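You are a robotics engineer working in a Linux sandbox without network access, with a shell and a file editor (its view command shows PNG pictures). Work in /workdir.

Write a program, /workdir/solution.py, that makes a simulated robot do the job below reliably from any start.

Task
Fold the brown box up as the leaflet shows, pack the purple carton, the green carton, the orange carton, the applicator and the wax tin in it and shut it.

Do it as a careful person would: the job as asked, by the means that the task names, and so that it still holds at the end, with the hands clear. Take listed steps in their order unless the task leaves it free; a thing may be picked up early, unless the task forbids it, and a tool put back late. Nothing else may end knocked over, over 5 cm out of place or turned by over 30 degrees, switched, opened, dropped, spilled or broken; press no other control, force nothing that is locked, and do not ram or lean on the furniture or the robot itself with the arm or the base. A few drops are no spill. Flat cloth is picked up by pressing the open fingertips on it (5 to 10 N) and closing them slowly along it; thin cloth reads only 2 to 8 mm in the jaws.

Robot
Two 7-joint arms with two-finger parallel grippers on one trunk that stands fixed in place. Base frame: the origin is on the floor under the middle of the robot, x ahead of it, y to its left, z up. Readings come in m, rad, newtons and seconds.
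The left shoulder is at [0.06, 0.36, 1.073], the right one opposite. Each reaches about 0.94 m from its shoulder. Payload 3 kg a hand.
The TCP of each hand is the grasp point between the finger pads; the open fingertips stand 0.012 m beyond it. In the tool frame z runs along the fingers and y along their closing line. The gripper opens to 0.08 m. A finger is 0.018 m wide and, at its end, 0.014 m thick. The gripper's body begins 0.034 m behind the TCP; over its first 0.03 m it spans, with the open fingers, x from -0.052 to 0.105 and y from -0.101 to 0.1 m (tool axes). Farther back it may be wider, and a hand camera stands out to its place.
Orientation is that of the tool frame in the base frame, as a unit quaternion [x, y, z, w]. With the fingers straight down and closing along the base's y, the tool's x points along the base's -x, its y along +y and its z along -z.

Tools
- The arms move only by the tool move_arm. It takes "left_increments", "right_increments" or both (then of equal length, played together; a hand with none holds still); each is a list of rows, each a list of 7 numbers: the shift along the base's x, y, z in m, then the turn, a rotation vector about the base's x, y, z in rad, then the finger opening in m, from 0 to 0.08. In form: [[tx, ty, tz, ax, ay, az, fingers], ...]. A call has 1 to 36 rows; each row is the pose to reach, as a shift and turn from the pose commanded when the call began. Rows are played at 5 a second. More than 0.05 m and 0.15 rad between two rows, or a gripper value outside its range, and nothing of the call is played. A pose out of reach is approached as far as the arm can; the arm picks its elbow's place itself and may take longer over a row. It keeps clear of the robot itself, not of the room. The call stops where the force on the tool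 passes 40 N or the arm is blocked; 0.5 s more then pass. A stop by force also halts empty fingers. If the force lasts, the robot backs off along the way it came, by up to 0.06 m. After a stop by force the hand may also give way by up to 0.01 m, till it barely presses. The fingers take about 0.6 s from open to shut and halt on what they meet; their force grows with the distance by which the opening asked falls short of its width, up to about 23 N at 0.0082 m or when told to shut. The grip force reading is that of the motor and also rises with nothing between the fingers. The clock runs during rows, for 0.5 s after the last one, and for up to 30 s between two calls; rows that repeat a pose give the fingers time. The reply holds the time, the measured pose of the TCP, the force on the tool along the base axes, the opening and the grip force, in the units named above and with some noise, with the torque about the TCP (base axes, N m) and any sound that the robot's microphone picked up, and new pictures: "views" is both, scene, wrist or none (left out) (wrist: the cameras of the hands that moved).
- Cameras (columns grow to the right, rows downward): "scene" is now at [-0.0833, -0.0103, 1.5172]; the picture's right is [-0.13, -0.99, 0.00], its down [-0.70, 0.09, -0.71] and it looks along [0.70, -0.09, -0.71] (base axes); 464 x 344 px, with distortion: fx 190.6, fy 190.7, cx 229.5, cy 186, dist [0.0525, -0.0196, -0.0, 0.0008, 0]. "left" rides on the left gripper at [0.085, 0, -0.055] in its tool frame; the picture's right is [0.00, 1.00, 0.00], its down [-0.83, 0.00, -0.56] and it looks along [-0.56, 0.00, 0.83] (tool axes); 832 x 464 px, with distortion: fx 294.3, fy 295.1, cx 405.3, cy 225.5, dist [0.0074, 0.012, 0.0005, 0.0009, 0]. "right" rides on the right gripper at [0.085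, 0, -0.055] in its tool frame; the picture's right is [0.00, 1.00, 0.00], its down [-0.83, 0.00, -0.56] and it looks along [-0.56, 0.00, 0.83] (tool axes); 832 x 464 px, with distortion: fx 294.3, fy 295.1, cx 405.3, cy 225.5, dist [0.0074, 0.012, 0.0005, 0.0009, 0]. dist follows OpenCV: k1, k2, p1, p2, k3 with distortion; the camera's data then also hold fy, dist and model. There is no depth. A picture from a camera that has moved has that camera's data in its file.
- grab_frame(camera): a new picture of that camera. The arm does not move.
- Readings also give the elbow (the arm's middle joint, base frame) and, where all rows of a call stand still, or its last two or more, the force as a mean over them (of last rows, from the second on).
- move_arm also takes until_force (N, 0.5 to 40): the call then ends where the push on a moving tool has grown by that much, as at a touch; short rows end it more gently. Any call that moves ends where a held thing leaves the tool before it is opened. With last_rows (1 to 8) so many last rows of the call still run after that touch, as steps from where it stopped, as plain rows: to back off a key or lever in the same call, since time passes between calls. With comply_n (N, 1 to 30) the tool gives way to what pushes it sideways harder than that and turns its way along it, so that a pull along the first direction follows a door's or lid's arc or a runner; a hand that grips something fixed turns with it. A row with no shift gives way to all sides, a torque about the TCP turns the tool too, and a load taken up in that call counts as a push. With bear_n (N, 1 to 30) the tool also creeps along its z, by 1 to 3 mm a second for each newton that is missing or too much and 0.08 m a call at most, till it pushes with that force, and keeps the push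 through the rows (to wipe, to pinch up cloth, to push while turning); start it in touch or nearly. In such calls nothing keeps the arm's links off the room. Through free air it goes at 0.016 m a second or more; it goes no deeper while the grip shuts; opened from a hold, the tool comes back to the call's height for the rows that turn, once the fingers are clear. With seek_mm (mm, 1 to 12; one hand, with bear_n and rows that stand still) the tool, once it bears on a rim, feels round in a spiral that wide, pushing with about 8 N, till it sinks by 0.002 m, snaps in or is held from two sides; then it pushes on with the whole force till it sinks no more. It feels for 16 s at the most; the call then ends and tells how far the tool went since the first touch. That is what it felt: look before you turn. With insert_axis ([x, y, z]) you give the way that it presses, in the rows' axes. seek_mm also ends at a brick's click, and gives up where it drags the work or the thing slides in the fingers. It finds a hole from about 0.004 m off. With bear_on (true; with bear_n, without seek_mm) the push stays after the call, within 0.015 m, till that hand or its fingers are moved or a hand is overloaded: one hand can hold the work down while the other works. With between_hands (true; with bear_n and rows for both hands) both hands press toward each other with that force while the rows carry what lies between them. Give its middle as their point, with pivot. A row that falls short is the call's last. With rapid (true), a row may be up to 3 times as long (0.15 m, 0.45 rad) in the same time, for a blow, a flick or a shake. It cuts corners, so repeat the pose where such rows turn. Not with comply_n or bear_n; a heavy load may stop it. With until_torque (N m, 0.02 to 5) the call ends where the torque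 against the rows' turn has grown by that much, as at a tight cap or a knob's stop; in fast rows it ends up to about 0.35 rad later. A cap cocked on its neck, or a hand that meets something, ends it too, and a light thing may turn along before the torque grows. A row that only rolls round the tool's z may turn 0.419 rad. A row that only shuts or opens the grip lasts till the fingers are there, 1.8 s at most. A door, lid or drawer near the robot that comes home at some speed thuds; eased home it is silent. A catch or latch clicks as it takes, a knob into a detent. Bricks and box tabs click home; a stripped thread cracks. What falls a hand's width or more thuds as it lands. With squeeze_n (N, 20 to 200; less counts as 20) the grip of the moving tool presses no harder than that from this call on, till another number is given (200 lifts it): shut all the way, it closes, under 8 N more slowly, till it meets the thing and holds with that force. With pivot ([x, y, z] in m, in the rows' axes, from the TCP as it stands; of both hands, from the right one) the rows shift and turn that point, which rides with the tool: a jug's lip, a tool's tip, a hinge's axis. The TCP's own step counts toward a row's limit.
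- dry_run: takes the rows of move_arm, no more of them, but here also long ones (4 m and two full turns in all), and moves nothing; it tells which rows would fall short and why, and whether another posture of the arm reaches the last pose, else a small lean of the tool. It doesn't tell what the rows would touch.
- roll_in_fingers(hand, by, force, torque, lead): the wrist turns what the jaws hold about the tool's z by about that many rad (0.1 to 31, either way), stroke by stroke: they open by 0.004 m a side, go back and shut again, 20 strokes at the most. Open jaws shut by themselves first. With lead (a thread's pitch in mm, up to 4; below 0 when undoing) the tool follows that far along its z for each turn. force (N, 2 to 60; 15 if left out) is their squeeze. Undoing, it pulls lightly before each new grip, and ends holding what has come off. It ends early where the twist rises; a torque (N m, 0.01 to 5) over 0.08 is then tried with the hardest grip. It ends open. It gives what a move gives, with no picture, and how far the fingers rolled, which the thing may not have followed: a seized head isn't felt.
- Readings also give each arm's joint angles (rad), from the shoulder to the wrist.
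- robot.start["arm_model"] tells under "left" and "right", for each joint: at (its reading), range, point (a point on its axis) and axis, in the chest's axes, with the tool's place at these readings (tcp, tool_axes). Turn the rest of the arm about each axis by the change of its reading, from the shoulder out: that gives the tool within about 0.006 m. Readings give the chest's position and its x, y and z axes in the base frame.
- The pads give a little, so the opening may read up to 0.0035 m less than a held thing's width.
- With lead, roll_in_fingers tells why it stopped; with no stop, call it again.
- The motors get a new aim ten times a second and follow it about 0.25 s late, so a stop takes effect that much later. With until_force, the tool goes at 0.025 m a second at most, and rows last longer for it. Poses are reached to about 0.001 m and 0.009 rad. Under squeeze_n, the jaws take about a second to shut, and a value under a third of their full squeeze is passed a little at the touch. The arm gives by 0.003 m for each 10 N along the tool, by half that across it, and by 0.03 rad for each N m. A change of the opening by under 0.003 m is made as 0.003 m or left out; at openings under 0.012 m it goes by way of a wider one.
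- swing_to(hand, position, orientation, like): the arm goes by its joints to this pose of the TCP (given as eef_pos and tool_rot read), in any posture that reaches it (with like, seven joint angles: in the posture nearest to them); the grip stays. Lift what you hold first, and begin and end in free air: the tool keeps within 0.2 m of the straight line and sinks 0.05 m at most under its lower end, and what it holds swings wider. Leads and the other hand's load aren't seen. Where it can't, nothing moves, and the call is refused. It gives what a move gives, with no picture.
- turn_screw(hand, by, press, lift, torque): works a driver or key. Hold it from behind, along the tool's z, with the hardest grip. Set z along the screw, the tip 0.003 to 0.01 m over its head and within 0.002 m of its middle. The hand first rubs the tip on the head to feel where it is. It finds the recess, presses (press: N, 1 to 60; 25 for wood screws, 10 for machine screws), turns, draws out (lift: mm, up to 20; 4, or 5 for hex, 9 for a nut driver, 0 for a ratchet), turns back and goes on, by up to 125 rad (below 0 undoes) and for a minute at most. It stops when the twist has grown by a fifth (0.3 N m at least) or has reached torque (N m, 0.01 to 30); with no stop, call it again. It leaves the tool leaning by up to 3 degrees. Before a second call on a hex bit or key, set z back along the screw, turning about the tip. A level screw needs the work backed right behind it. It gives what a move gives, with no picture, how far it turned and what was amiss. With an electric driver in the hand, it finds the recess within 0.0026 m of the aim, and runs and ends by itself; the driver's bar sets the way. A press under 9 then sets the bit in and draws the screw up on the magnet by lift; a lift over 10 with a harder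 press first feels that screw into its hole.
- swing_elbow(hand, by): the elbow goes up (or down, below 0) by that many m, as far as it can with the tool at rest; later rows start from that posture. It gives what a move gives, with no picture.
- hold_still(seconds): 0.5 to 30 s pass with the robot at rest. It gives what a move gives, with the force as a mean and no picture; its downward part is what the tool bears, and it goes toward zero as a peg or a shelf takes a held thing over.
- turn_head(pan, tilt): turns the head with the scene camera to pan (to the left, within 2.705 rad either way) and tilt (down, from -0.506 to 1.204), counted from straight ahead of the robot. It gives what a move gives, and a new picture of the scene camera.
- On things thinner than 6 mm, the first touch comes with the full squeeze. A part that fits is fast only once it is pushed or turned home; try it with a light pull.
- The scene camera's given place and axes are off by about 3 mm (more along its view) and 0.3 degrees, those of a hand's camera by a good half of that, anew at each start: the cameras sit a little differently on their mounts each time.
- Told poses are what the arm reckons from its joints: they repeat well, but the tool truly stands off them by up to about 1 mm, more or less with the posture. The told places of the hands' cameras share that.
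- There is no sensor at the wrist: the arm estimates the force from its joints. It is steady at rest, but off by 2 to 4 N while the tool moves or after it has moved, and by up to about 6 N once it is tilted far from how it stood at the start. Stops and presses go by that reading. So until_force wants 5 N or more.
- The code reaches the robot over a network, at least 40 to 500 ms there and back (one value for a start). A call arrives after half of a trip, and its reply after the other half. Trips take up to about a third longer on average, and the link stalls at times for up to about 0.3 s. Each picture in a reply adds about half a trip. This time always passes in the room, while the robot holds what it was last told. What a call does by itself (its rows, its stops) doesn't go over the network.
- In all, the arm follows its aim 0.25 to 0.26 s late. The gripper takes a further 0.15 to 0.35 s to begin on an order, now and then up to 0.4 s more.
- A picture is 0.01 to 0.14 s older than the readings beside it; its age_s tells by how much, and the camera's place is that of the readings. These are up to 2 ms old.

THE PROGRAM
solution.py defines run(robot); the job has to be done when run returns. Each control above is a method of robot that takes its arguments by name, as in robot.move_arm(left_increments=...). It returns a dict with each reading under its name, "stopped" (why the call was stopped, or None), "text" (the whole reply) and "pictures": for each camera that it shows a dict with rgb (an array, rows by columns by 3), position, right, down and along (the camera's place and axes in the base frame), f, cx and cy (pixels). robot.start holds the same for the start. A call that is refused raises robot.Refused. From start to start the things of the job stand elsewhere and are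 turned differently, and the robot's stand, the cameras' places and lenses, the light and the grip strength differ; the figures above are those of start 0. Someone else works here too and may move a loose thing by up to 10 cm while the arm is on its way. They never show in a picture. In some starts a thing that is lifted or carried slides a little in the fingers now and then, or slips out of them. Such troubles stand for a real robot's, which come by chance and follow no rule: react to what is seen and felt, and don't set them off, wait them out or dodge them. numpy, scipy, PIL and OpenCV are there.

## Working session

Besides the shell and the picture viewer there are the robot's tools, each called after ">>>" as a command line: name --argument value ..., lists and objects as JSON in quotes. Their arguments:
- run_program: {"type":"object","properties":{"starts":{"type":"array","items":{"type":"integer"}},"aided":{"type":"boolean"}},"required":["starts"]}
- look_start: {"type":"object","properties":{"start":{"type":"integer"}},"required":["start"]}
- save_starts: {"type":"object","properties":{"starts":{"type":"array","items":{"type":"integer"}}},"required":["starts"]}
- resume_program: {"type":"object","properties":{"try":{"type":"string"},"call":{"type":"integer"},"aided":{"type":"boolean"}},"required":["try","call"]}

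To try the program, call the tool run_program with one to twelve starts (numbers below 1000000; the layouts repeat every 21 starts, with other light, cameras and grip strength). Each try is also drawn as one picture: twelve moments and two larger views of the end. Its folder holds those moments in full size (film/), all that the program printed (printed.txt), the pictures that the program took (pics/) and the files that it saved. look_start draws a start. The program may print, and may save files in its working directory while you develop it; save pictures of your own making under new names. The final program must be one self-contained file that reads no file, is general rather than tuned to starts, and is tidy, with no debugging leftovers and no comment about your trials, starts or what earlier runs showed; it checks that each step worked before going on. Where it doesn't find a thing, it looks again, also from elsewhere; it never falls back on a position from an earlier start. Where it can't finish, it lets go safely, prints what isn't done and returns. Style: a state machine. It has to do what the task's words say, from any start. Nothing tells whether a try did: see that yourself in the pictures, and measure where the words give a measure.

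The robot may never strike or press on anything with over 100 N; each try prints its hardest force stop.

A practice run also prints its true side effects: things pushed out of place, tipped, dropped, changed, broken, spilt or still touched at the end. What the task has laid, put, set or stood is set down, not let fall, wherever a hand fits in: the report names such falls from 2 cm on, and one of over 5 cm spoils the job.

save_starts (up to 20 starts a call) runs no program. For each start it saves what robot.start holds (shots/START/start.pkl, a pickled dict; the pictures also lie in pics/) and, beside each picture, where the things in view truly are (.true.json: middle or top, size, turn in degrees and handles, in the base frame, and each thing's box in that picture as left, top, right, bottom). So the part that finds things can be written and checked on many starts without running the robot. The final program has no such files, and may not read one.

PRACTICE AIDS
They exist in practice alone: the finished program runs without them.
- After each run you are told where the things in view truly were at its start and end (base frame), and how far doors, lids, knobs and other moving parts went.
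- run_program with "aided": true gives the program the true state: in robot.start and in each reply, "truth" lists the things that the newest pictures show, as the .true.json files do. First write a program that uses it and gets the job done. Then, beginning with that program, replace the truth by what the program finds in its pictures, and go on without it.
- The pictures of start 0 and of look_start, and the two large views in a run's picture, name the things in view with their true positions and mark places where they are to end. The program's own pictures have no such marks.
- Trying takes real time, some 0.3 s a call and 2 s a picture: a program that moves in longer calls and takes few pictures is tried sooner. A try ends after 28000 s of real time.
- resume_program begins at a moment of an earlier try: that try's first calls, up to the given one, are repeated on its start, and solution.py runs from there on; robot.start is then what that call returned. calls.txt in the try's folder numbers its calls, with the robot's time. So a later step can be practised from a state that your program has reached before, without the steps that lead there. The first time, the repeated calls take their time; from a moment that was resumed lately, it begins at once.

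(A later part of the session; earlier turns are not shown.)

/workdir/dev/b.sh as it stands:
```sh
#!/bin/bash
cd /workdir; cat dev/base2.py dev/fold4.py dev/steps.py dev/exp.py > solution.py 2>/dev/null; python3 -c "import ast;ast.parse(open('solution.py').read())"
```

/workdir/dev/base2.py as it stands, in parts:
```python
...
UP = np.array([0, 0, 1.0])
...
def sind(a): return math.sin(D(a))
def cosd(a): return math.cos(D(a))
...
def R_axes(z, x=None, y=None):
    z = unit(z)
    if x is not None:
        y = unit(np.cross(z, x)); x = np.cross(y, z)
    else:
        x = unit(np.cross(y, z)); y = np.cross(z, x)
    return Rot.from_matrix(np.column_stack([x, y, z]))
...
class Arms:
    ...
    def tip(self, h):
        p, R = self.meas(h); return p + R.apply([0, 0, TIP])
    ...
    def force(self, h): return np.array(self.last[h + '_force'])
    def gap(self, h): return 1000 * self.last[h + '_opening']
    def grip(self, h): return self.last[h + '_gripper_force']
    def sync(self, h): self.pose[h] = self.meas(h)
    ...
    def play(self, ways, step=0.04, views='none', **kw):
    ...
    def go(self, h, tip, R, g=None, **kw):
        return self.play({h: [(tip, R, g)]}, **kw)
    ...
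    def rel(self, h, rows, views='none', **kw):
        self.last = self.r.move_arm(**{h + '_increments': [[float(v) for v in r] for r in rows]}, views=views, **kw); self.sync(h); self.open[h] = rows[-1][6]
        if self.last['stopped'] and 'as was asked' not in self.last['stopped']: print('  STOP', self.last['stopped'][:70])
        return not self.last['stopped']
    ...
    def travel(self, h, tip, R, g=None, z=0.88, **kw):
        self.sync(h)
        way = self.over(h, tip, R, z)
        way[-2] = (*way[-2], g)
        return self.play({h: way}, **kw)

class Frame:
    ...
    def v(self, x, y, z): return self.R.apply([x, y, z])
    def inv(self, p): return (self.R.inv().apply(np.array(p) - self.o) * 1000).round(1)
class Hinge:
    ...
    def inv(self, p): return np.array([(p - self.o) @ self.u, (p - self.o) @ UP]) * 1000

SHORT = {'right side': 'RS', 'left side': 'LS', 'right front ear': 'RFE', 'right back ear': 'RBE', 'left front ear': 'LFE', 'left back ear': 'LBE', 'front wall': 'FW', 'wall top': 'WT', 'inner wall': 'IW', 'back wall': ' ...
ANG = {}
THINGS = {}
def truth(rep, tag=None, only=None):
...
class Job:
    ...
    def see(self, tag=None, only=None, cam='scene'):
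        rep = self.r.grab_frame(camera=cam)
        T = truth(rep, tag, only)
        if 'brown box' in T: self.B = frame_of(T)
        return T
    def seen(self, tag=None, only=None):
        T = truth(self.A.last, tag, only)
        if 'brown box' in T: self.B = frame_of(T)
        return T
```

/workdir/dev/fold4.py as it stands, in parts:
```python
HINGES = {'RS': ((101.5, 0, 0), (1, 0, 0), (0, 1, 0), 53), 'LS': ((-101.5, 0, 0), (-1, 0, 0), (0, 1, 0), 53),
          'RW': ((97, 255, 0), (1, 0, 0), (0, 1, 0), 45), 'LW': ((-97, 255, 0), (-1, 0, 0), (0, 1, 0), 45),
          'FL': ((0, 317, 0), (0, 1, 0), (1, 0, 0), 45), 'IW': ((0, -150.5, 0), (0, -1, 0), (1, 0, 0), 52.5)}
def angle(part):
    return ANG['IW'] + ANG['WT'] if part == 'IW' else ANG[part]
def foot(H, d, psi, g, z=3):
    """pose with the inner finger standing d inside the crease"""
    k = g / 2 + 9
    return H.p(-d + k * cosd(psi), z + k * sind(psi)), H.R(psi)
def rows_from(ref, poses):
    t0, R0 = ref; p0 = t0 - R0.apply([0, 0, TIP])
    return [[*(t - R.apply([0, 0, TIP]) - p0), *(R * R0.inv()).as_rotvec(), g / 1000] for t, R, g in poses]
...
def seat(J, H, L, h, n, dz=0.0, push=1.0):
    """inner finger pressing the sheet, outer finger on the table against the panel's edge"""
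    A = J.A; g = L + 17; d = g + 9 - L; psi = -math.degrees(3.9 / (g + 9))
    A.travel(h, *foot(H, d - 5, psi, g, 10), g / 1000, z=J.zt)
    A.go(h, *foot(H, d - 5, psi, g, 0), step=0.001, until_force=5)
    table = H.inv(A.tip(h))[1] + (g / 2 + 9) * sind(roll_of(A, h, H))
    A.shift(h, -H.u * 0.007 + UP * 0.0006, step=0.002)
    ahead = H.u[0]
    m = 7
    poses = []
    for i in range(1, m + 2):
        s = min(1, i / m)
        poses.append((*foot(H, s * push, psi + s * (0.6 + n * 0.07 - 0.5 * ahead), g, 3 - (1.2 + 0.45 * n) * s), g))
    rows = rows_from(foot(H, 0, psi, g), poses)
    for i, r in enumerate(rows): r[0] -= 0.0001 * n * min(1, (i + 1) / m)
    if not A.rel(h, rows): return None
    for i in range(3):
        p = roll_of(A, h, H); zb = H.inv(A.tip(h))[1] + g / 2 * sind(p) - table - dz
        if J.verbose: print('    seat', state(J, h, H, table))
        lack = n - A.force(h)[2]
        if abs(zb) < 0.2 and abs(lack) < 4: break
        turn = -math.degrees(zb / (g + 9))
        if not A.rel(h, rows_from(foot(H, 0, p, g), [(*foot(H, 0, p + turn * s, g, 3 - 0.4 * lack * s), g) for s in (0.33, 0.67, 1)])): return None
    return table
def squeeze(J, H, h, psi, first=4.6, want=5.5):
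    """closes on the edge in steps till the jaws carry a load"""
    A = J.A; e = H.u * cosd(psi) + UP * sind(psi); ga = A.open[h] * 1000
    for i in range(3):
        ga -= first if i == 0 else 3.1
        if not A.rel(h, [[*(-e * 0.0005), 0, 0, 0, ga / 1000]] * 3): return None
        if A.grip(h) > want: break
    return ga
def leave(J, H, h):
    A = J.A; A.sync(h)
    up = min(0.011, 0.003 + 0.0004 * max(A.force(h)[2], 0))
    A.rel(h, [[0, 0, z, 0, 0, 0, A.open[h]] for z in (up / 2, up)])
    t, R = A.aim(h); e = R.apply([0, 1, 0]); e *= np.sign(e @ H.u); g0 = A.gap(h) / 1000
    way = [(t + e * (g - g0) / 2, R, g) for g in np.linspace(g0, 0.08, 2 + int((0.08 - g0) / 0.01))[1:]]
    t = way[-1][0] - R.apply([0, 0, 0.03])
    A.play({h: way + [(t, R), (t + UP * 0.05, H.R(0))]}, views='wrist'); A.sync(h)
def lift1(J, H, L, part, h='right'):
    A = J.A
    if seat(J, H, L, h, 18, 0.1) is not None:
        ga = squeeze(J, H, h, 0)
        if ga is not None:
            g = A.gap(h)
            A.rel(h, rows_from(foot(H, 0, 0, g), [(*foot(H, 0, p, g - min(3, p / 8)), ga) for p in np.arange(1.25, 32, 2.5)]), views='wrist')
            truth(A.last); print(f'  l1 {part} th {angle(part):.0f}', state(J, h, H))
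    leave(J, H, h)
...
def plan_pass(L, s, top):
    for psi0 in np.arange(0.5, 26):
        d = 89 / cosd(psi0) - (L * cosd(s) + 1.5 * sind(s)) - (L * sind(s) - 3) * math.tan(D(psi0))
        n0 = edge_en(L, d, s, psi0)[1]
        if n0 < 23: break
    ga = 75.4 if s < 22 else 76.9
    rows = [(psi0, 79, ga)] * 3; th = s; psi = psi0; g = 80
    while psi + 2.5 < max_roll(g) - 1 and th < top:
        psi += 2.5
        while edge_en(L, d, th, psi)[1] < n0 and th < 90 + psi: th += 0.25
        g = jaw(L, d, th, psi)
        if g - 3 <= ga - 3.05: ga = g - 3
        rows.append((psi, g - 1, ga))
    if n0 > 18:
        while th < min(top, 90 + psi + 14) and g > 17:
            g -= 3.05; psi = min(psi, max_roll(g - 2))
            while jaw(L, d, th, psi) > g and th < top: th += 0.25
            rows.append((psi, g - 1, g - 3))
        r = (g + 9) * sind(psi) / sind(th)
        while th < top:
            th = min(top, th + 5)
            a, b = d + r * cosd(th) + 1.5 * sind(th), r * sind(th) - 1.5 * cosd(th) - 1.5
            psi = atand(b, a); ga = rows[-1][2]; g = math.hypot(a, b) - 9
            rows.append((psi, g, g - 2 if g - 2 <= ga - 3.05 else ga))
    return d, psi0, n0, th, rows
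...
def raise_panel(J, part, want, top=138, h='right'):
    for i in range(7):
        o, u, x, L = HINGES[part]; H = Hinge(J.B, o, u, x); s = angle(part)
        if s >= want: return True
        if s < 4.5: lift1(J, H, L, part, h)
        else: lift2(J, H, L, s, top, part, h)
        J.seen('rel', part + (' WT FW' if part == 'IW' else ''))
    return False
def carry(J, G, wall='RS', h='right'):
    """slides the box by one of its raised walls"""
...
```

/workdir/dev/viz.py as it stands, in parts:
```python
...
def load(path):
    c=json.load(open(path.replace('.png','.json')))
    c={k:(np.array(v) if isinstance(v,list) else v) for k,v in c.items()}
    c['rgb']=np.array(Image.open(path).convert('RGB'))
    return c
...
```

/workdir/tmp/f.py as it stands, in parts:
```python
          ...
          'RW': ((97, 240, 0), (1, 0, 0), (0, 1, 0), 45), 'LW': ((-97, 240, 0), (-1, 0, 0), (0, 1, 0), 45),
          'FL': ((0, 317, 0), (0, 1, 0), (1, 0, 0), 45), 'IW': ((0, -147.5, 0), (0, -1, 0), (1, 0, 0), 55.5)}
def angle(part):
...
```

>>> run_program --starts '[0]' --aided true

```text
start 0: the program ran to its end; ended at 226 s after 97 calls; force stops 0; side effects: none; picture: runs/030_start0/film.png
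truly, at the start (base frame, m): brown box middle [0.702, -0.223, 0.741], turned 176.0 degrees; purple carton middle [0.873, 0.088, 0.757], turned 68.0 degrees; brown box inside top [0.702, -0.224, 0.743], turned 176.0 degrees; green carton middle [0.813, 0.113, 0.753], turned 68.0 degrees; orange carton middle [0.753, 0.137, 0.754], turned 68.0 degrees; applicator middle [0.699, 0.16, 0.755], turned 68.0 degrees; wax tin middle [0.639, 0.184, 0.754], turned 68.0 degrees; brown box right side middle [0.574, -0.214, 0.741], turned to 0.0 degrees (shut 90.0, open 0.0); brown box right front ear middle [0.583, -0.096, 0.741], turned to -0.0 degrees (shut 90.0, open 0.0); brown box right back ear middle [0.566, -0.331, 0.741], turned to 0.0 degrees (shut 90.0, open 0.0); brown box front wall middle [0.711, -0.105, 0.741], turned to -0.0 degrees (shut 90.0, open 0.0); brown box back wall middle [0.694, -0.341, 0.741], turned to -0.0 degrees (shut 90.0, open 0.0); blue goods tray middle [0.757, 0.136, 0.744], turned 68.0 degrees; brown box wall top middle [0.713, -0.075, 0.741], turned to -0.0 degrees (shut 90.0, open 0.0); brown box right lid wing middle [0.568, -0.448, 0.741], turned to 0.0 degrees (shut 90.0, open 0.0); brown box inner wall middle [0.715, -0.046, 0.741], turned to -0.0 degrees (shut 90.0, open 0.0)
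truly, at the end (base frame, m): brown box middle [0.561, -0.218, 0.742], turned -175.0 degrees; purple carton middle [0.873, 0.088, 0.757], turned 68.0 degrees; brown box inside top [0.561, -0.219, 0.743], turned -175.0 degrees; green carton middle [0.813, 0.113, 0.753], turned 68.0 degrees; orange carton middle [0.753, 0.137, 0.754], turned 68.0 degrees; applicator middle [0.699, 0.16, 0.755], turned 68.0 degrees; wax tin middle [0.639, 0.184, 0.754], turned 68.0 degrees; brown box left side middle [0.685, -0.207, 0.755], turned to 29.8 degrees (shut 90.0, open 0.0); brown box left front ear middle [0.674, -0.09, 0.755], turned to 0.2 degrees (shut 90.0, open 0.0); brown box left back ear middle [0.695, -0.324, 0.755], turned to 0.2 degrees (shut 90.0, open 0.0); brown box front wall middle [0.55, -0.1, 0.742], turned to 0.1 degrees (shut 90.0, open 0.0); brown box back wall middle [0.571, -0.335, 0.741], turned to -0.0 degrees (shut 90.0, open 0.0); brown box wall top middle [0.548, -0.07, 0.742], turned to -0.0 degrees (shut 90.0, open 0.0); brown box right side middle [0.451, -0.227, 0.767], turned to 71.4 degrees (shut 90.0, open 0.0); brown box inner wall middle [0.545, -0.041, 0.742], turned to -0.0 degrees (shut 90.0, open 0.0); brown box right front ear middle [0.44, -0.11, 0.766], turned to -1.0 degrees (shut 90.0, open 0.0)
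truly, parts that move: brown box right side turns from 90 (shut) to 0 (open) degrees: 0 at the start, 0 to 137 on the way, 71.4 at the end; brown box right front ear turns from 90 (shut) to 0 (open) degrees: -0 at the start, -4.4 to -0 on the way, -1 at the end; brown box right back ear turns from 90 (shut) to 0 (open) degrees: 0 at the start, -4.3 to 0 on the way, -1.1 at the end; brown box front wall turns from 90 (shut) to 0 (open) degrees: -0 at the start, -0 to 0.2 on the way, 0.1 at the end; brown box back wall turns from 90 (shut) to 0 (open) degrees: -0 at the start, -0 to 0.2 on the way, -0 at the end; brown box wall top turns from 90 (shut) to 0 (open) degrees: -0 at the start, -0 to -0 on the way, -0 at the end; brown box right lid wing turns from 90 (shut) to 0 (open) degrees: 0 at the start, 0 to 0.1 on the way, 0.1 at the end; brown box inner wall turns from 90 (shut) to 0 (open) degrees: -0 at the start, -0 to -0 on the way, -0 at the end
  l1 RS th 5 psi 29.0 a -30.1 zB 39.2 F 1,19 g 63.5 gf 0
rel RS=5 ([0.708, -0.223, 0.741], 176.0, 0)
  l2 RS d=36 n=1 plan 59 th 10 psi 33.7 a -38.2 zB 47.1 F 4,23 g 68.6 gf 0
rel RS=10 ([0.712, -0.223, 0.741], 175.0, 0)
  l2 RS d=37 n=6 plan 65 th 65 psi 33.9 a -39.3 zB 46.3 F 2,25 g 65.3 gf 5
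rel RS=31 ([0.716, -0.224, 0.741], 175.0, 0)
  l2 RS d=42 n=22 plan 138 th 137 psi 26.8 a -44.3 zB 18.0 F 4,23 g 20.8 gf 3
rel RS=72 ([0.728, -0.226, 0.742], 174.0, 0)
carry RS=72 ([0.621, -0.21, 0.742], -180.0, 0)
  l1 LS th 0 psi 28.6 a -26.6 zB 35.9 F -1,18 g 57.8 gf 0
rel LS=0 ([0.609, -0.21, 0.742], -179.0, 0)
  l1 LS th 0 psi 29.3 a -28.4 zB 39.2 F -0,18 g 62.9 gf 0
rel LS=0 ([0.602, -0.211, 0.742], -178.0, 0)
  l1 LS th 0 psi 29.4 a -28.0 zB 39.8 F 0,16 g 63.2 gf 0
rel LS=0 ([0.595, -0.213, 0.741], -178.0, 0)
  l1 LS th 0 psi 28.8 a -30.4 zB 39.1 F -5,19 g 64.0 gf 0
rel LS=0 ([0.589, -0.213, 0.741], -177.0, 0)
  l1 LS th 1 psi 29.3 a -29.3 zB 39.5 F -1,18 g 63.7 gf 0
rel LS=1 ([0.581, -0.214, 0.742], -177.0, 0)
  l1 LS th 9 psi 29.3 a -28.5 zB 39.3 F -3,17 g 63.5 gf 0
rel LS=9 ([0.574, -0.215, 0.741], -176.0, 0)
  l2 LS d=36 n=5 plan 64 th 62 psi 33.5 a -39.0 zB 46.1 F -1,23 g 65.9 gf 6
rel LS=30 ([0.561, -0.218, 0.742], -175.0, 0)
```

```bash
cd /workdir; cat > dev/exp.py <<'EOF'

def trial(J, part, n, sq, creep, h='right', extra_g=17):
    o, u, x, L = HINGES[part]; H = Hinge(J.B, o, u, x); A = J.A
    out = f'{part} n{n} sq{sq} c{creep}:'
    if seat(J, H, L, h, n, 0.1) is not None:
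        ga = squeeze(J, H, h, 0, sq, want=sq * 1.3)
        if ga is not None:
            g = A.gap(h); ref = foot(H, 0, 0, g); ps = np.arange(1.25, 32, 2.5)
            def st(): f = A.force(h); return f'F{f @ H.u:.0f},{f[2]:.0f} g{A.gap(h):.1f} gf{A.grip(h):.0f}'
            out += ' ' + st()
            for seg in (ps[:4], ps[4:7], ps[7:10], ps[10:]):
                poses = [(*foot(H, creep * p / 2.5, p, g - min(3, p / 8)), ga) for p in seg]
                ok = A.rel(h, rows_from(ref, poses), views='wrist'); ref = poses[-1][:2]
                truth(A.last); out += f' |{angle(part):.0f} ' + st()
                if not ok or angle(part) < 4: break
    leave(J, H, h); J.seen()
    print(out, f'-> {angle(part):.1f}')
    return angle(part)
def run(robot):
    J = Job(robot); A = J.A; J.zt = 0.8; J.verbose = False
    V = [(18, 4.6, 0), (22, 6, 0.25), (18, 4.6, 0.4), (22, 6, 0), (24, 7, 0.4), (20, 6, 0.5)]
    k = 0
    for part in ('LW', 'FL', 'IW', 'RW', 'LS', 'RS'):
        if part == 'LS' and J.B.o[0] > 0.68: continue
        for i in range(3):
            k += 1
            if trial(J, part, *V[k % len(V)]) > 3: break
EOF
dev/b.sh; python3 - <<'EOF'
import json,glob
for i in range(20):
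    T={t['name']:t for t in json.load(open(f'/workdir/shots/{i}/pics/000_scene.true.json'))} if isinstance(json.load(open(f'/workdir/shots/{i}/pics/000_scene.true.json')),list) else None
    if T is None: print(type(json.load(open(f'/workdir/shots/{i}/pics/000_scene.true.json')))); break
    b=T['brown box']; t=T.get('blue goods tray',{})
    print(i,b['centre'][:2],b['yaw'],t.get('centre',[0,0])[:2],t.get('yaw'))
EOF
```

```text
<class 'dict'>
```

>>> run_program --starts '[0]' --aided true

```text
start 0: the program ran to its end; ended at 170 s after 80 calls; force stops 0; side effects: none; picture: runs/031_start0/film.png
truly, at the start (base frame, m): brown box middle [0.702, -0.223, 0.741], turned 176.0 degrees; purple carton middle [0.873, 0.088, 0.757], turned 68.0 degrees; brown box inside top [0.702, -0.224, 0.743], turned 176.0 degrees; green carton middle [0.813, 0.113, 0.753], turned 68.0 degrees; orange carton middle [0.753, 0.137, 0.754], turned 68.0 degrees; applicator middle [0.699, 0.16, 0.755], turned 68.0 degrees; wax tin middle [0.639, 0.184, 0.754], turned 68.0 degrees; brown box right side middle [0.574, -0.214, 0.741], turned to 0.0 degrees (shut 90.0, open 0.0); brown box right front ear middle [0.583, -0.096, 0.741], turned to -0.0 degrees (shut 90.0, open 0.0); brown box right back ear middle [0.566, -0.331, 0.741], turned to 0.0 degrees (shut 90.0, open 0.0); brown box front wall middle [0.711, -0.105, 0.741], turned to -0.0 degrees (shut 90.0, open 0.0); brown box back wall middle [0.694, -0.341, 0.741], turned to -0.0 degrees (shut 90.0, open 0.0); blue goods tray middle [0.757, 0.136, 0.744], turned 68.0 degrees; brown box wall top middle [0.713, -0.075, 0.741], turned to -0.0 degrees (shut 90.0, open 0.0); brown box right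 lid wing middle [0.568, -0.448, 0.741], turned to 0.0 degrees (shut 90.0, open 0.0); brown box inner wall middle [0.715, -0.046, 0.741], turned to -0.0 degrees (shut 90.0, open 0.0)
truly, at the end (base frame, m): brown box middle [0.708, -0.223, 0.741], turned 176.0 degrees; purple carton middle [0.873, 0.088, 0.757], turned 68.0 degrees; brown box inside top [0.707, -0.225, 0.743], turned 176.0 degrees; green carton middle [0.813, 0.113, 0.753], turned 68.0 degrees; orange carton middle [0.753, 0.137, 0.754], turned 68.0 degrees; applicator middle [0.699, 0.16, 0.755], turned 68.0 degrees; wax tin middle [0.639, 0.184, 0.754], turned 68.0 degrees; brown box right side middle [0.58, -0.215, 0.744], turned to 5.1 degrees (shut 90.0, open 0.0); brown box right back ear middle [0.572, -0.332, 0.744], turned to 0.1 degrees (shut 90.0, open 0.0); brown box right front ear middle [0.587, -0.098, 0.744], turned to 0.0 degrees (shut 90.0, open 0.0); brown box back wall middle [0.7, -0.341, 0.742], turned to 0.0 degrees (shut 90.0, open 0.0); brown box front wall middle [0.715, -0.105, 0.742], turned to 0.0 degrees (shut 90.0, open 0.0); brown box wall top middle [0.717, -0.075, 0.742], turned to 10.3 degrees (shut 90.0, open 0.0); brown box inner wall middle [0.719, -0.046, 0.747], turned to -1.1 degrees (shut 90.0, open 0.0); brown box right lid wing middle [0.575, -0.45, 0.743], turned to 5.3 degrees (shut 90.0, open 0.0); brown box left side middle [0.835, -0.231, 0.742], turned to 0.1 degrees (shut 90.0, open 0.0)
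truly, parts that move: brown box right side turns from 90 (shut) to 0 (open) degrees: 0 at the start, 0 to 21.8 on the way, 5.1 at the end; brown box right front ear turns from 90 (shut) to 0 (open) degrees: -0 at the start, -0 to -0 on the way, 0 at the end; brown box right back ear turns from 90 (shut) to 0 (open) degrees: 0 at the start, 0 to 0.1 on the way, 0.1 at the end; brown box front wall turns from 90 (shut) to 0 (open) degrees: -0 at the start, -0.1 to -0 on the way, 0 at the end; brown box back wall turns from 90 (shut) to 0 (open) degrees: -0 at the start, -0.1 to 0.1 on the way, 0 at the end; brown box wall top turns from 90 (shut) to 0 (open) degrees: -0 at the start, -0 to 31.5 on the way, 10.3 at the end; brown box right lid wing turns from 90 (shut) to 0 (open) degrees: 0 at the start, 0 to 21.5 on the way, 5.3 at the end; brown box inner wall turns from 90 (shut) to 0 (open) degrees: -0 at the start, -1.4 to 14.5 on the way, -1.1 at the end
LW n22 sq6 c0.25: F5,19 g61.0 gf12 |12 F5,18 g60.2 gf10 |24 F5,16 g59.1 gf7 |10 F-0,18 g54.5 gf0 |10 F0,19 g53.7 gf0 -> 10.2
FL n18 sq4.6 c0.4: F4,18 g58.1 gf9 |10 F5,14 g57.2 gf7 |22 F6,17 g56.2 gf5 |7 F5,17 g52.1 gf0 |7 F5,18 g51.3 gf0 -> 7.1
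IW n22 sq6 c0: F-0,22 g67.5 gf9 |11 F4,18 g67.0 gf8 |22 F5,20 g66.2 gf5 |32 F6,22 g64.8 gf2 |2 F1,22 g61.3 gf0 -> 2.2
IW n24 sq7 c0.4: F1,21 g67.8 gf12 |14 F6,18 g67.2 gf10 |25 F6,20 g65.9 gf8 |36 F4,21 g64.5 gf4 |46 F6,23 g62.6 gf0 -> 9.1
RW n20 sq6 c0.5: F9,21 g60.2 gf9 |11 F5,17 g59.4 gf7 |22 F7,18 g58.3 gf6 |5 F3,20 g54.0 gf0 |5 F6,21 g52.9 gf0 -> 5.3
RS n18 sq4.6 c0: F8,20 g69.4 gf10 |11 F6,18 g68.9 gf8 |22 F6,17 g67.8 gf6 |5 F2,19 g63.7 gf0 |5 F1,22 g62.9 gf0 -> 5.1
```

```bash
cd /workdir; python3 - <<'EOF'
import re
s=open('dev/fold4.py').read()
s=s.replace("g = L + 17; d","g = L + 12; d")
s=s.replace("""    if seat(J, H, L, h, 18, 0.1) is not None:
        ga = squeeze(J, H, h, 0)""","""    if seat(J, H, L, h, 22, 0.1) is not None:
        ga = squeeze(J, H, h, 0, 6.5, 8.5)""")
s=s.replace("[(*foot(H, 0, p, g - min(3, p / 8)), ga) for p in np.arange(1.25, 32, 2.5)]","[(*foot(H, p / 7, p, g - min(3, p / 10)), ga) for p in np.arange(1.25, 30, 2.5)]")
s=s.replace("for psi0 in np.arange(0.5, 26):","for psi0 in np.arange(-1 if s < 9 else 0.5, 26):")
s=s.replace("ga = 75.4 if s < 22 else 76.9","ga = 74 if s < 9 else 75.4 if s < 22 else 76.9")
open('dev/fold4.py','w').write(s)
EOF
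cat > dev/steps.py <<'EOF'

def hold(J, h, X, Y, cam, g=70, n=20):
    """presses the sheet on the table with both fingertips, and keeps pressing"""
    A, B = J.A, J.B; R = R_axes(-UP, x=B.v(*cam, 0))
    A.travel(h, B.p(X, Y, 12), R, g / 1000, z=0.86)
    A.sync(h)
    A.go(h, B.p(X, Y, 4.5), R, step=0.003)
    depth = 1.5 + 0.42 * n
    A.rel(h, [[-0.0001 * n * s, 0, -depth * s / 1000, 0, 0, 0, g / 1000] for s in np.linspace(0.125, 1, 8)])
    f = A.force(h)[2]
    ok = A.rel(h, [[0, 0, 0, 0, 0, 0, g / 1000]] * 3, bear_n=n, bear_on=True)
    print('  hold', h, round(f), A.force(h).round(0), J.B.inv(A.tip(h)))
    return ok
def unhold(J, h, z=0.1):
    A = J.A; g = A.open[h]
    A.rel(h, [[0, 0, v, 0, 0, 0, g] for v in [0.005, 0.012] + list(np.arange(0.04, z + 0.001, 0.04))])
def sweep_ear(J, h, sx, sy, top=140):
    A, B = J.A, J.B; side = angle('RS' if sx > 0 else 'LS')
    cam = B.v(0, 1 if h == 'right' else -1, 0)
    R = R_axes(-UP * cosd(8) - cam * sind(8), x=cam)
    def at(phi, gap=0.0):
        lean = side + 10 * cosd(phi)
        x = 101.5 + (48 if phi < 90 else 30) * cosd(lean); e = np.array([-sind(phi), cosd(phi)]); m = np.array([-cosd(phi), -sind(phi)])
        half = 14 * abs(m[0]) + 9 * abs(m[1])
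        p = np.array([x, 88.5]) + 38 * e - (half + 1.5 + gap) * m
        return B.p(sx * p[0], sy * p[1], 30), R
    A.travel(h, *at(-8, 10), 0.0, z=0.85)
    A.play({h: [at(p) for p in np.linspace(0, top, 15)]}, views='wrist'); J.seen('  ear', 'RS LS RFE LFE RBE LBE')
    t = at(60, 4)[0]
    A.play({h: [at(p) for p in np.linspace(top - 15, 60, 4)] + [(t, R), (t + UP * 0.08, R)]}, views='wrist'); J.seen('ear', 'RS LS RFE LFE RBE LBE')
def park(J, h):
    s = 1 if h == 'left' else -1
    J.A.travel(h, np.array([0.52, 0.22 if s > 0 else -0.5, 0.98]), R_axes(-UP, x=[0, s, 0]), z=0.9)
def ears(J):
    park(J, 'right')
    hold(J, 'left', 50, -190, (0, -1), 60)
    sweep_ear(J, 'right', 1, 1)
    sweep_ear(J, 'right', -1, 1)
    sweep_ear(J, 'right', -1, -1)
    unhold(J, 'left')
    hold(J, 'right', 0, 170, (0, 1), 80)
    sweep_ear(J, 'left', 1, -1)
EOF
cat > dev/exp.py <<'EOF'

def run(robot):
    J = Job(robot); A = J.A; J.zt = 0.83; J.verbose = False
    raise_panel(J, 'RS', 66)
    carry(J, Frame([0.67, -0.22], math.pi))
    raise_panel(J, 'LS', 66)
    carry(J, Frame([0.63, -0.22], math.pi))
    ears(J)
EOF
dev/b.sh
```

```text
(no output)
```

>>> run_program --starts '[0]' --aided true

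```text
start 0: the program ran to its end; ended at 305 s after 116 calls; force stops 1, the hardest at 40 N; side effects: care box lid is still touched; picture: runs/032_start0/film.png
truly, at the start (base frame, m): brown box middle [0.702, -0.223, 0.741], turned 176.0 degrees; purple carton middle [0.873, 0.088, 0.757], turned 68.0 degrees; brown box inside top [0.702, -0.224, 0.743], turned 176.0 degrees; green carton middle [0.813, 0.113, 0.753], turned 68.0 degrees; orange carton middle [0.753, 0.137, 0.754], turned 68.0 degrees; applicator middle [0.699, 0.16, 0.755], turned 68.0 degrees; wax tin middle [0.639, 0.184, 0.754], turned 68.0 degrees; brown box right side middle [0.574, -0.214, 0.741], turned to 0.0 degrees (shut 90.0, open 0.0); brown box right front ear middle [0.583, -0.096, 0.741], turned to -0.0 degrees (shut 90.0, open 0.0); brown box right back ear middle [0.566, -0.331, 0.741], turned to 0.0 degrees (shut 90.0, open 0.0); brown box front wall middle [0.711, -0.105, 0.741], turned to -0.0 degrees (shut 90.0, open 0.0); brown box back wall middle [0.694, -0.341, 0.741], turned to -0.0 degrees (shut 90.0, open 0.0); blue goods tray middle [0.757, 0.136, 0.744], turned 68.0 degrees; brown box wall top middle [0.713, -0.075, 0.741], turned to -0.0 degrees (shut 90.0, open 0.0); brown box right lid wing middle [0.568, -0.448, 0.741], turned to 0.0 degrees (shut 90.0, open 0.0); brown box inner wall middle [0.715, -0.046, 0.741], turned to -0.0 degrees (shut 90.0, open 0.0)
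truly, at the end (base frame, m): brown box middle [0.618, -0.227, 0.742], turned 177.0 degrees; brown box inside top [0.618, -0.228, 0.743], turned 177.0 degrees; orange carton middle [0.753, 0.137, 0.754], turned 68.0 degrees; applicator middle [0.699, 0.16, 0.755], turned 68.0 degrees; wax tin middle [0.639, 0.184, 0.754], turned 68.0 degrees; brown box back wall middle [0.612, -0.345, 0.742], turned to -0.5 degrees (shut 90.0, open 0.0); brown box lid middle [0.605, -0.458, 0.741], turned to 0.4 degrees (shut 90.0, open 0.0); brown box right front ear middle [0.538, -0.126, 0.777], turned to 75.1 degrees (shut 90.0, open 0.0); brown box left back ear middle [0.699, -0.328, 0.777], turned to 74.1 degrees (shut 90.0, open 0.0); brown box right back ear middle [0.527, -0.318, 0.777], turned to 74.5 degrees (shut 90.0, open 0.0); brown box left lid wing middle [0.722, -0.468, 0.742], turned to 0.1 degrees (shut 90.0, open 0.0); brown box right lid wing middle [0.487, -0.454, 0.742], turned to 0.2 degrees (shut 90.0, open 0.0); brown box front wall middle [0.625, -0.109, 0.742], turned to 0.4 degrees (shut 90.0, open 0.0); brown box wall top middle [0.627, -0.079, 0.742], turned to -0.1 degrees (shut 90.0, open 0.0); brown box right side middle [0.506, -0.22, 0.766], turned to 66.4 degrees (shut 90.0, open 0.0); brown box inner wall middle [0.629, -0.05, 0.742], turned to 0.1 degrees (shut 90.0, open 0.0)
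truly, parts that move: brown box right side turns from 90 (shut) to 0 (open) degrees: 0 at the start, 0 to 135.4 on the way, 66.4 at the end; brown box right front ear turns from 90 (shut) to 0 (open) degrees: -0 at the start, -1.8 to 144.9 on the way, 75.1 at the end; brown box right back ear turns from 90 (shut) to 0 (open) degrees: 0 at the start, -1.8 to 144.8 on the way, 74.5 at the end; brown box front wall turns from 90 (shut) to 0 (open) degrees: -0 at the start, -0 to 0.4 on the way, 0.4 at the end; brown box back wall turns from 90 (shut) to 0 (open) degrees: -0 at the start, -0.5 to 0.1 on the way, -0.5 at the end; brown box wall top turns from 90 (shut) to 0 (open) degrees: -0 at the start, -0.3 to -0 on the way, -0.1 at the end; brown box right lid wing turns from 90 (shut) to 0 (open) degrees: 0 at the start, 0 to 0.2 on the way, 0.2 at the end; brown box inner wall turns from 90 (shut) to 0 (open) degrees: -0 at the start, -0 to 0.3 on the way, 0.1 at the end
  STOP stopped in row 7 (right hand): the force on the tool passed its limit 
  l1 RS th 0 psi 8.9 a -30.2 zB 16.7 F 0,4 g 71.0 gf 2
rel RS=0 ([0.71, -0.223, 0.742], 175.0, 0)
  l1 RS th 0 psi 26.9 a -25.4 zB 32.4 F 6,21 g 55.1 gf 0
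rel RS=0 ([0.723, -0.225, 0.742], 175.0, 0)
  l1 RS th 1 psi 26.5 a -25.2 zB 31.8 F 7,23 g 54.8 gf 0
rel RS=1 ([0.736, -0.226, 0.741], 174.0, 0)
  l1 RS th 38 psi 26.4 a -27.0 zB 33.5 F 9,25 g 58.6 gf 0
rel RS=14 ([0.747, -0.228, 0.741], 173.0, 0)
  l2 RS d=37 n=9 plan 70 th 71 psi 33.4 a -40.4 zB 43.9 F 3,24 g 62.6 gf 2
rel RS=34 ([0.757, -0.23, 0.741], 173.0, 0)
  l2 RS d=43 n=22 plan 138 th 135 psi 26.9 a -42.6 zB 18.3 F 6,22 g 20.8 gf 1
rel RS=71 ([0.768, -0.23, 0.742], 174.0, 0)
carry RS=71 ([0.67, -0.22, 0.741], 180.0, 0)
  l1 LS th 1 psi 26.8 a -24.4 zB 32.9 F 3,18 g 55.4 gf 0
rel LS=1 ([0.656, -0.22, 0.741], -179.0, 0)
  l1 LS th 4 psi 27.1 a -23.9 zB 32.0 F 4,18 g 52.9 gf 0
rel LS=4 ([0.64, -0.222, 0.742], -178.0, 0)
  l2 LS d=36 n=3 plan 59 th 58 psi 31.8 a -37.9 zB 44.7 F 1,21 g 67.2 gf 4
rel LS=26 ([0.635, -0.222, 0.741], -178.0, 0)
  l2 LS d=41 n=20 plan 138 th 136 psi 26.5 a -41.6 zB 17.9 F -1,20 g 20.3 gf 5
rel LS=72 ([0.601, -0.229, 0.741], -175.0, 0)
carry LS=72 RS=70 ([0.63, -0.221, 0.742], 180.0, 0)
  hold left 15 [-3.  5. 22.] [  50.3 -190.5    2.7]
  ear LFE=-1 RBE=145 RFE=-1 RS=69 ([0.631, -0.221, 0.742], -180.0, 0)
ear LFE=-1 RBE=75 RFE=-1 RS=66 ([0.631, -0.221, 0.742], -180.0, 0)
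  ear LBE=145 LS=72 RBE=75 RFE=-1 ([0.63, -0.222, 0.742], 180.0, 0)
ear LBE=74 LFE=-1 LS=67 RFE=-1 ([0.63, -0.222, 0.742], 180.0, 0)
  ear LBE=74 LFE=142 LS=69 RFE=-1 RS=66 ([0.619, -0.228, 0.742], 177.0, 0)
ear LBE=74 LFE=72 LS=66 RFE=-1 RS=66 ([0.619, -0.228, 0.742], 177.0, 0)
  hold right 20 [-4.  0. 20.] [  0.7 170.6   2.9]
  ear LBE=74 RBE=74 RFE=145 RS=71 ([0.618, -0.227, 0.742], 177.0, 0)
ear LBE=74 RBE=74 RFE=75 ([0.618, -0.227, 0.742], 177.0, 0)
```

```bash
cd /workdir; tail -3 runs/032_start0/calls.txt | cut -c1-200; ls runs/032_start0/film runs/032_start0/pics | tail -22 | tr '\n' ' '
```

```text
114 298.6 s move_arm
115 302.4 s move_arm
116 304.7 s move_arm
114_right.json 114_right.png 116_right.json 116_right.png 122_right.json 122_right.png 130_right.json 130_right.png 131_right.json 131_right.png 134_right.json 134_right.png 135_right.json 135_right.png 137_right.json 137_right.png 139_right.json 139_right.png 147_left.json 147_left.png 148_left.json 148_left.png 
```

View /workdir/runs/032_start0/film.png

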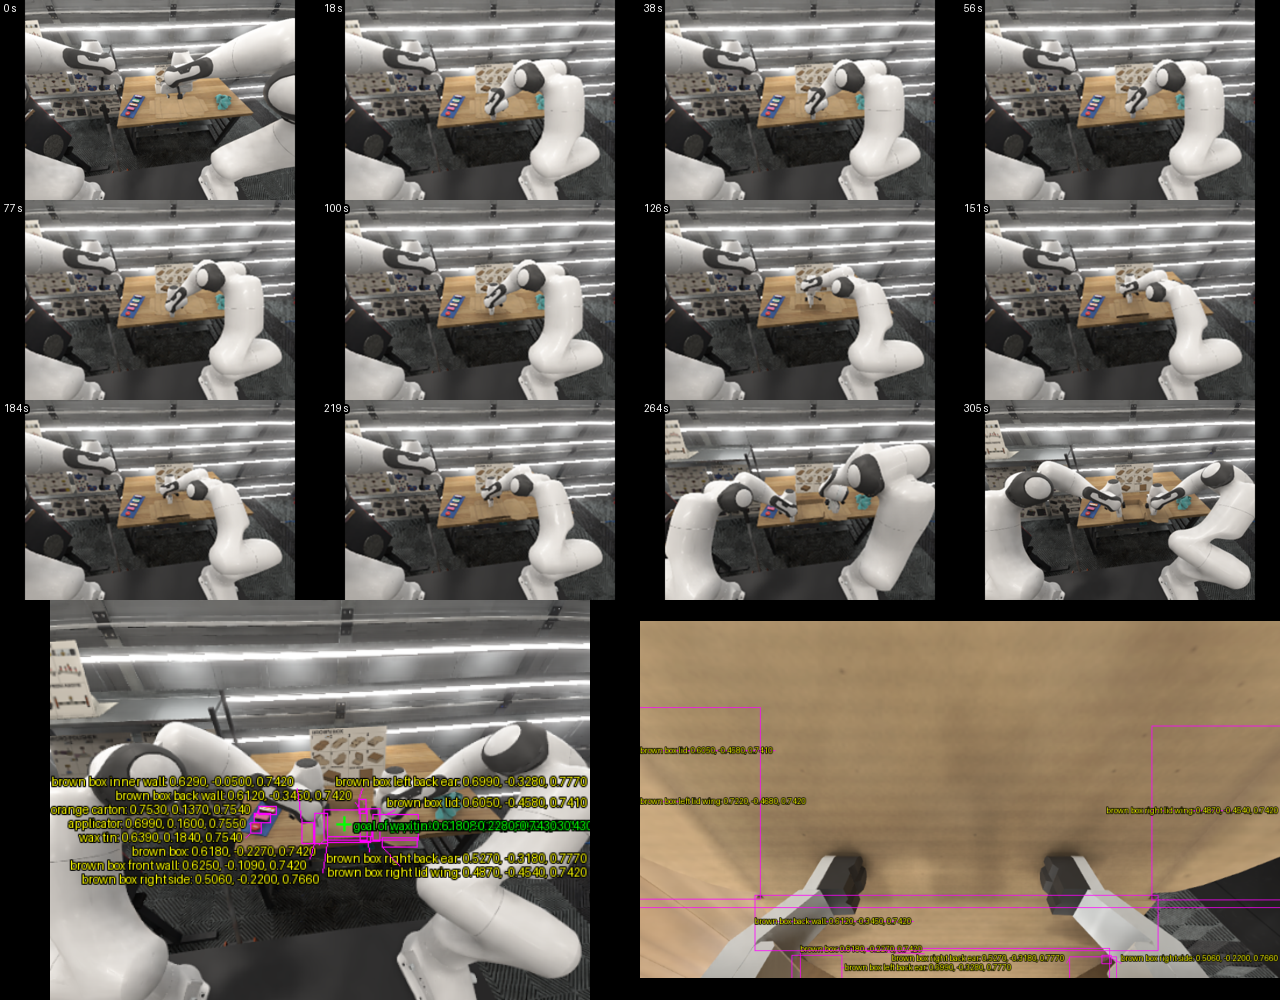

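```bash
cd /workdir; python3 - <<'EOF'
s=open('dev/fold4.py').read()
s=s.replace("g = L + 12; d","g = L + 17; d")
s=s.replace("""    if seat(J, H, L, h, 22, 0.1) is not None:
        ga = squeeze(J, H, h, 0, 6.5, 8.5)""","""    if seat(J, H, L, h, 19, 0.1) is not None:
        ga = squeeze(J, H, h, 0, 4.8, 6)""")
s=s.replace("[(*foot(H, p / 7, p, g - min(3, p / 10)), ga) for p in np.arange(1.25, 30, 2.5)]","[(*foot(H, p / 20, p, g - min(3, p / 10)), ga) for p in np.arange(1.25, 30, 2.5)]")
s=s.replace("'IW': ((0, -150.5, 0), (0, -1, 0), (1, 0, 0), 52.5)","'IW': ((0, -147.5, 0), (0, -1, 0), (1, 0, 0), 55.5)")
open('dev/fold4.py','w').write(s)
EOF
cat >> dev/steps.py <<'EOF'
def push_front(J, h='left', X=0):
    """closed fingers raise the front wall by its bend"""
    A, B = J.A, J.B; H = Hinge(B, (X, -91.5, 0), (0, -1, 0), (0, -1, 0)); rel = angle('IW'); R = H.R(-20)
    def at(th):
        bend = np.array([56 * cosd(th), 1.5 + 56 * sind(th)]); a = th + rel
        out = max(0, 55 * cosd(a))
        return H.p(bend[0] + out + 9, max(bend[1] - 18, 24 if th < 30 else 20)), R
    t = at(0)[0] + H.u * 0.015
    A.travel(h, t, R, 0.0, z=0.87)
    for seg in ((0, 10, 20, 30), (40, 50, 60, 70), (80, 85, 90, 95, 100)):
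        A.play({h: [at(t) for t in seg]}, step=0.006, views='wrist'); J.seen(f'  front {A.force(h).round()}', 'FW WT IW RS LS RFE LFE')
    t = at(40)[0] + H.u * 0.01
    A.play({h: [at(80), at(60), (t, R), (t + UP * 0.1, R)]}, step=0.02, views='wrist'); J.seen('front', 'FW WT IW RS LS RFE LFE')
EOF
cat > dev/exp.py <<'EOF'

def run(robot):
    J = Job(robot); A = J.A; J.zt = 0.85; J.verbose = False
    J.see('start')
    unhold(J, 'right'); park(J, 'left')
    J.see()
    raise_panel(J, 'IW', 55)
    hold(J, 'right', 0, 170, (0, 1), 80)
    push_front(J)
EOF
dev/b.sh
```

```text
(no output)
```

>>> resume_program --try "032_start0" --call 116 --aided true

```text
start 0: the program crashed; ended at 312 s after 4 calls; force stops 1, the hardest at 40 N; side effects: none; picture: runs/033_start0/film.png
truly, at the start (base frame, m): brown box middle [0.702, -0.223, 0.741], turned 176.0 degrees; purple carton middle [0.873, 0.088, 0.757], turned 68.0 degrees; brown box inside top [0.702, -0.224, 0.743], turned 176.0 degrees; green carton middle [0.813, 0.113, 0.753], turned 68.0 degrees; orange carton middle [0.753, 0.137, 0.754], turned 68.0 degrees; applicator middle [0.699, 0.16, 0.755], turned 68.0 degrees; wax tin middle [0.639, 0.184, 0.754], turned 68.0 degrees; brown box right side middle [0.574, -0.214, 0.741], turned to 0.0 degrees (shut 90.0, open 0.0); brown box right front ear middle [0.583, -0.096, 0.741], turned to -0.0 degrees (shut 90.0, open 0.0); brown box right back ear middle [0.566, -0.331, 0.741], turned to 0.0 degrees (shut 90.0, open 0.0); brown box front wall middle [0.711, -0.105, 0.741], turned to -0.0 degrees (shut 90.0, open 0.0); brown box back wall middle [0.694, -0.341, 0.741], turned to -0.0 degrees (shut 90.0, open 0.0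); blue goods tray middle [0.757, 0.136, 0.744], turned 68.0 degrees; brown box wall top middle [0.713, -0.075, 0.741], turned to -0.0 degrees (shut 90.0, open 0.0); brown box right lid wing middle [0.568, -0.448, 0.741], turned to 0.0 degrees (shut 90.0, open 0.0); brown box inner wall middle [0.715, -0.046, 0.741], turned to -0.0 degrees (shut 90.0, open 0.0)
truly, at the end (base frame, m): brown box middle [0.618, -0.227, 0.742], turned 177.0 degrees; purple carton middle [0.873, 0.088, 0.757], turned 68.0 degrees; brown box inside top [0.618, -0.228, 0.743], turned 177.0 degrees; green carton middle [0.813, 0.113, 0.753], turned 68.0 degrees; orange carton middle [0.753, 0.137, 0.754], turned 68.0 degrees; applicator middle [0.699, 0.16, 0.755], turned 68.0 degrees; wax tin middle [0.639, 0.184, 0.754], turned 68.0 degrees; brown box back wall middle [0.611, -0.345, 0.742], turned to -0.3 degrees (shut 90.0, open 0.0); brown box lid middle [0.604, -0.458, 0.741], turned to 0.2 degrees (shut 90.0, open 0.0); brown box left back ear middle [0.699, -0.328, 0.777], turned to 74.1 degrees (shut 90.0, open 0.0); brown box right back ear middle [0.526, -0.317, 0.777], turned to 74.5 degrees (shut 90.0, open 0.0); brown box left lid wing middle [0.722, -0.468, 0.742], turned to 0.1 degrees (shut 90.0, open 0.0); brown box right lid wing middle [0.487, -0.454, 0.742], turned to 0.2 degrees (shut 90.0, open 0.0); brown box lid flap middle [0.598, -0.566, 0.742], turned to 0.0 degrees (shut 90.0, open 0.0); brown box left side middle [0.73, -0.233, 0.766], turned to 66.1 degrees (shut 90.0, open 0.0); brown box right side middle [0.506, -0.22, 0.766], turned to 66.4 degrees (shut 90.0, open 0.0)
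truly, parts that move: brown box right side turns from 90 (shut) to 0 (open) degrees: 0 at the start, 0 to 135.4 on the way, 66.4 at the end; brown box right front ear turns from 90 (shut) to 0 (open) degrees: -0 at the start, -1.8 to 144.9 on the way, 75.1 at the end; brown box right back ear turns from 90 (shut) to 0 (open) degrees: 0 at the start, -1.8 to 144.8 on the way, 74.5 at the end; brown box front wall turns from 90 (shut) to 0 (open) degrees: -0 at the start, -0 to 0.4 on the way, 0.4 at the end; brown box back wall turns from 90 (shut) to 0 (open) degrees: -0 at the start, -0.5 to 0.1 on the way, -0.3 at the end; brown box wall top turns from 90 (shut) to 0 (open) degrees: -0 at the start, -0.3 to -0 on the way, -0.1 at the end; brown box right lid wing turns from 90 (shut) to 0 (open) degrees: 0 at the start, 0 to 0.2 on the way, 0.2 at the end; brown box inner wall turns from 90 (shut) to 0 (open) degrees: -0 at the start, -0 to 0.3 on the way, 0.1 at the end
start LBE=74 RBE=74 RFE=75 RS=66 ([0.618, -0.227, 0.742], 177.0, 0)
Traceback (most recent call last):
  File "solution.py", line 378, in run
    raise_panel(J, 'IW', 55)
    ~~~~~~~~~~~^^^^^^^^^^^^^
  File "solution.py", line 299, in raise_panel
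    o, u, x, L = HINGES[part]; H = Hinge(J.B, o, u, x); s = angle(part)
                                                            ~~~~~^^^^^^
  File "solution.py", line 168, in angle
    return ANG['IW'] + ANG['WT'] if part == 'IW' else ANG[part]
           ~~~^^^^^^
KeyError: 'IW'
```

```bash
cd /workdir; sed -i 's/^ANG = {}/import collections\nANG = collections.defaultdict(float)/' dev/base2.py; dev/b.sh
```

```text
(no output)
```

>>> resume_program --try "032_start0" --call 116 --aided true

```text
start 0: the program ran to its end; ended at 431 s after 50 calls; force stops 0; side effects: care box lid is still touched; picture: runs/034_start0/film.png
truly, at the start (base frame, m): brown box middle [0.702, -0.223, 0.741], turned 176.0 degrees; purple carton middle [0.873, 0.088, 0.757], turned 68.0 degrees; brown box inside top [0.702, -0.224, 0.743], turned 176.0 degrees; green carton middle [0.813, 0.113, 0.753], turned 68.0 degrees; orange carton middle [0.753, 0.137, 0.754], turned 68.0 degrees; applicator middle [0.699, 0.16, 0.755], turned 68.0 degrees; wax tin middle [0.639, 0.184, 0.754], turned 68.0 degrees; brown box right side middle [0.574, -0.214, 0.741], turned to 0.0 degrees (shut 90.0, open 0.0); brown box right front ear middle [0.583, -0.096, 0.741], turned to -0.0 degrees (shut 90.0, open 0.0); brown box right back ear middle [0.566, -0.331, 0.741], turned to 0.0 degrees (shut 90.0, open 0.0); brown box front wall middle [0.711, -0.105, 0.741], turned to -0.0 degrees (shut 90.0, open 0.0); brown box back wall middle [0.694, -0.341, 0.741], turned to -0.0 degrees (shut 90.0, open 0.0); blue goods tray middle [0.757, 0.136, 0.744], turned 68.0 degrees; brown box wall top middle [0.713, -0.075, 0.741], turned to -0.0 degrees (shut 90.0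, open 0.0); brown box right lid wing middle [0.568, -0.448, 0.741], turned to 0.0 degrees (shut 90.0, open 0.0); brown box inner wall middle [0.715, -0.046, 0.741], turned to -0.0 degrees (shut 90.0, open 0.0)
truly, at the end (base frame, m): brown box middle [0.613, -0.279, 0.742], turned 178.0 degrees; purple carton middle [0.873, 0.088, 0.757], turned 68.0 degrees; brown box inside top [0.613, -0.281, 0.743], turned 178.0 degrees; green carton middle [0.813, 0.113, 0.753], turned 68.0 degrees; orange carton middle [0.753, 0.137, 0.754], turned 68.0 degrees; applicator middle [0.699, 0.16, 0.755], turned 68.0 degrees; wax tin middle [0.639, 0.184, 0.754], turned 68.0 degrees; brown box back wall middle [0.609, -0.397, 0.741], turned to -0.1 degrees (shut 90.0, open 0.0); brown box lid middle [0.604, -0.51, 0.741], turned to 0.1 degrees (shut 90.0, open 0.0); brown box inner wall middle [0.619, -0.13, 0.779], turned to 1.4 degrees (shut 90.0, open 0.0); brown box right back ear middle [0.523, -0.372, 0.777], turned to 74.0 degrees (shut 90.0, open 0.0); brown box left back ear middle [0.696, -0.379, 0.777], turned to 73.5 degrees (shut 90.0, open 0.0); brown box wall top middle [0.618, -0.134, 0.75], turned to 74.2 degrees (shut 90.0, open 0.0); brown box front wall middle [0.617, -0.161, 0.744], turned to 5.7 degrees (shut 90.0, open 0.0); brown box right lid wing middle [0.486, -0.509, 0.741], turned to 0.1 degrees (shut 90.0, open 0.0); brown box left lid wing middle [0.722, -0.518, 0.742], turned to 0.1 degrees (shut 90.0, open 0.0)
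truly, parts that move: brown box right side turns from 90 (shut) to 0 (open) degrees: 0 at the start, 0 to 66.4 on the way, 66.4 at the end; brown box right front ear turns from 90 (shut) to 0 (open) degrees: -0 at the start, -0 to 90.5 on the way, 90.5 at the end; brown box right back ear turns from 90 (shut) to 0 (open) degrees: 0 at the start, 0 to 74.5 on the way, 74 at the end; brown box front wall turns from 90 (shut) to 0 (open) degrees: -0 at the start, -0.1 to 13.5 on the way, 5.7 at the end; brown box back wall turns from 90 (shut) to 0 (open) degrees: -0 at the start, -0.5 to 2.2 on the way, -0.1 at the end; brown box wall top turns from 90 (shut) to 0 (open) degrees: -0 at the start, -0.1 to 135.3 on the way, 74.2 at the end; brown box right lid wing turns from 90 (shut) to 0 (open) degrees: 0 at the start, 0 to 0.2 on the way, 0.1 at the end; brown box inner wall turns from 90 (shut) to 0 (open) degrees: -0 at the start, -1.5 to 14.2 on the way, 1.4 at the end
start LBE=74 RBE=74 RFE=75 RS=66 ([0.618, -0.227, 0.742], 177.0, 0)
  l1 IW th 1 psi 26.9 a -29.0 zB 37.1 F 1,22 g 65.6 gf 0
rel FW=-0 IW=-1 WT=3 ([0.617, -0.233, 0.742], 177.0, 0)
  l1 IW th 5 psi 26.4 a -29.2 zB 36.5 F 1,22 g 65.6 gf 0
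rel FW=-0 IW=-1 WT=7 ([0.616, -0.239, 0.742], 178.0, 0)
  l2 IW d=34 n=4 plan 57 th 58 psi 32.2 a -35.3 zB 45.6 F 0,22 g 68.3 gf 4
rel FW=-0 IW=-0 WT=18 ([0.616, -0.245, 0.742], 178.0, 0)
  l2 IW d=36 n=13 plan 68 th 69 psi 30.9 a -37.1 zB 42.2 F 2,24 g 65.1 gf 0
rel FW=-0 IW=0 WT=26 ([0.615, -0.251, 0.741], 178.0, 0)
  l2 IW d=38 n=21 plan 138 th 141 psi 26.0 a -38.3 zB 15.2 F 2,22 g 17.0 gf 0
rel FW=-0 IW=1 WT=69 ([0.612, -0.277, 0.742], 178.0, 0)
  hold right 20 [ 1. -1. 20.] [ -0.1 171.    3. ]
  front [ 1.  7. -1.] FW=5 IW=1 LFE=72 RFE=75 WT=88 ([0.613, -0.278, 0.745], 178.0, 2)
  front [ 1.  4. -0.] FW=14 IW=5 LFE=85 RFE=85 WT=122 ([0.613, -0.279, 0.742], 178.0, 0)
  front [0. 2. 0.] FW=10 IW=7 LFE=90 RFE=90 WT=135 ([0.613, -0.279, 0.742], 178.0, 0)
front FW=6 IW=1 WT=74 ([0.613, -0.279, 0.742], 178.0, 0)
```

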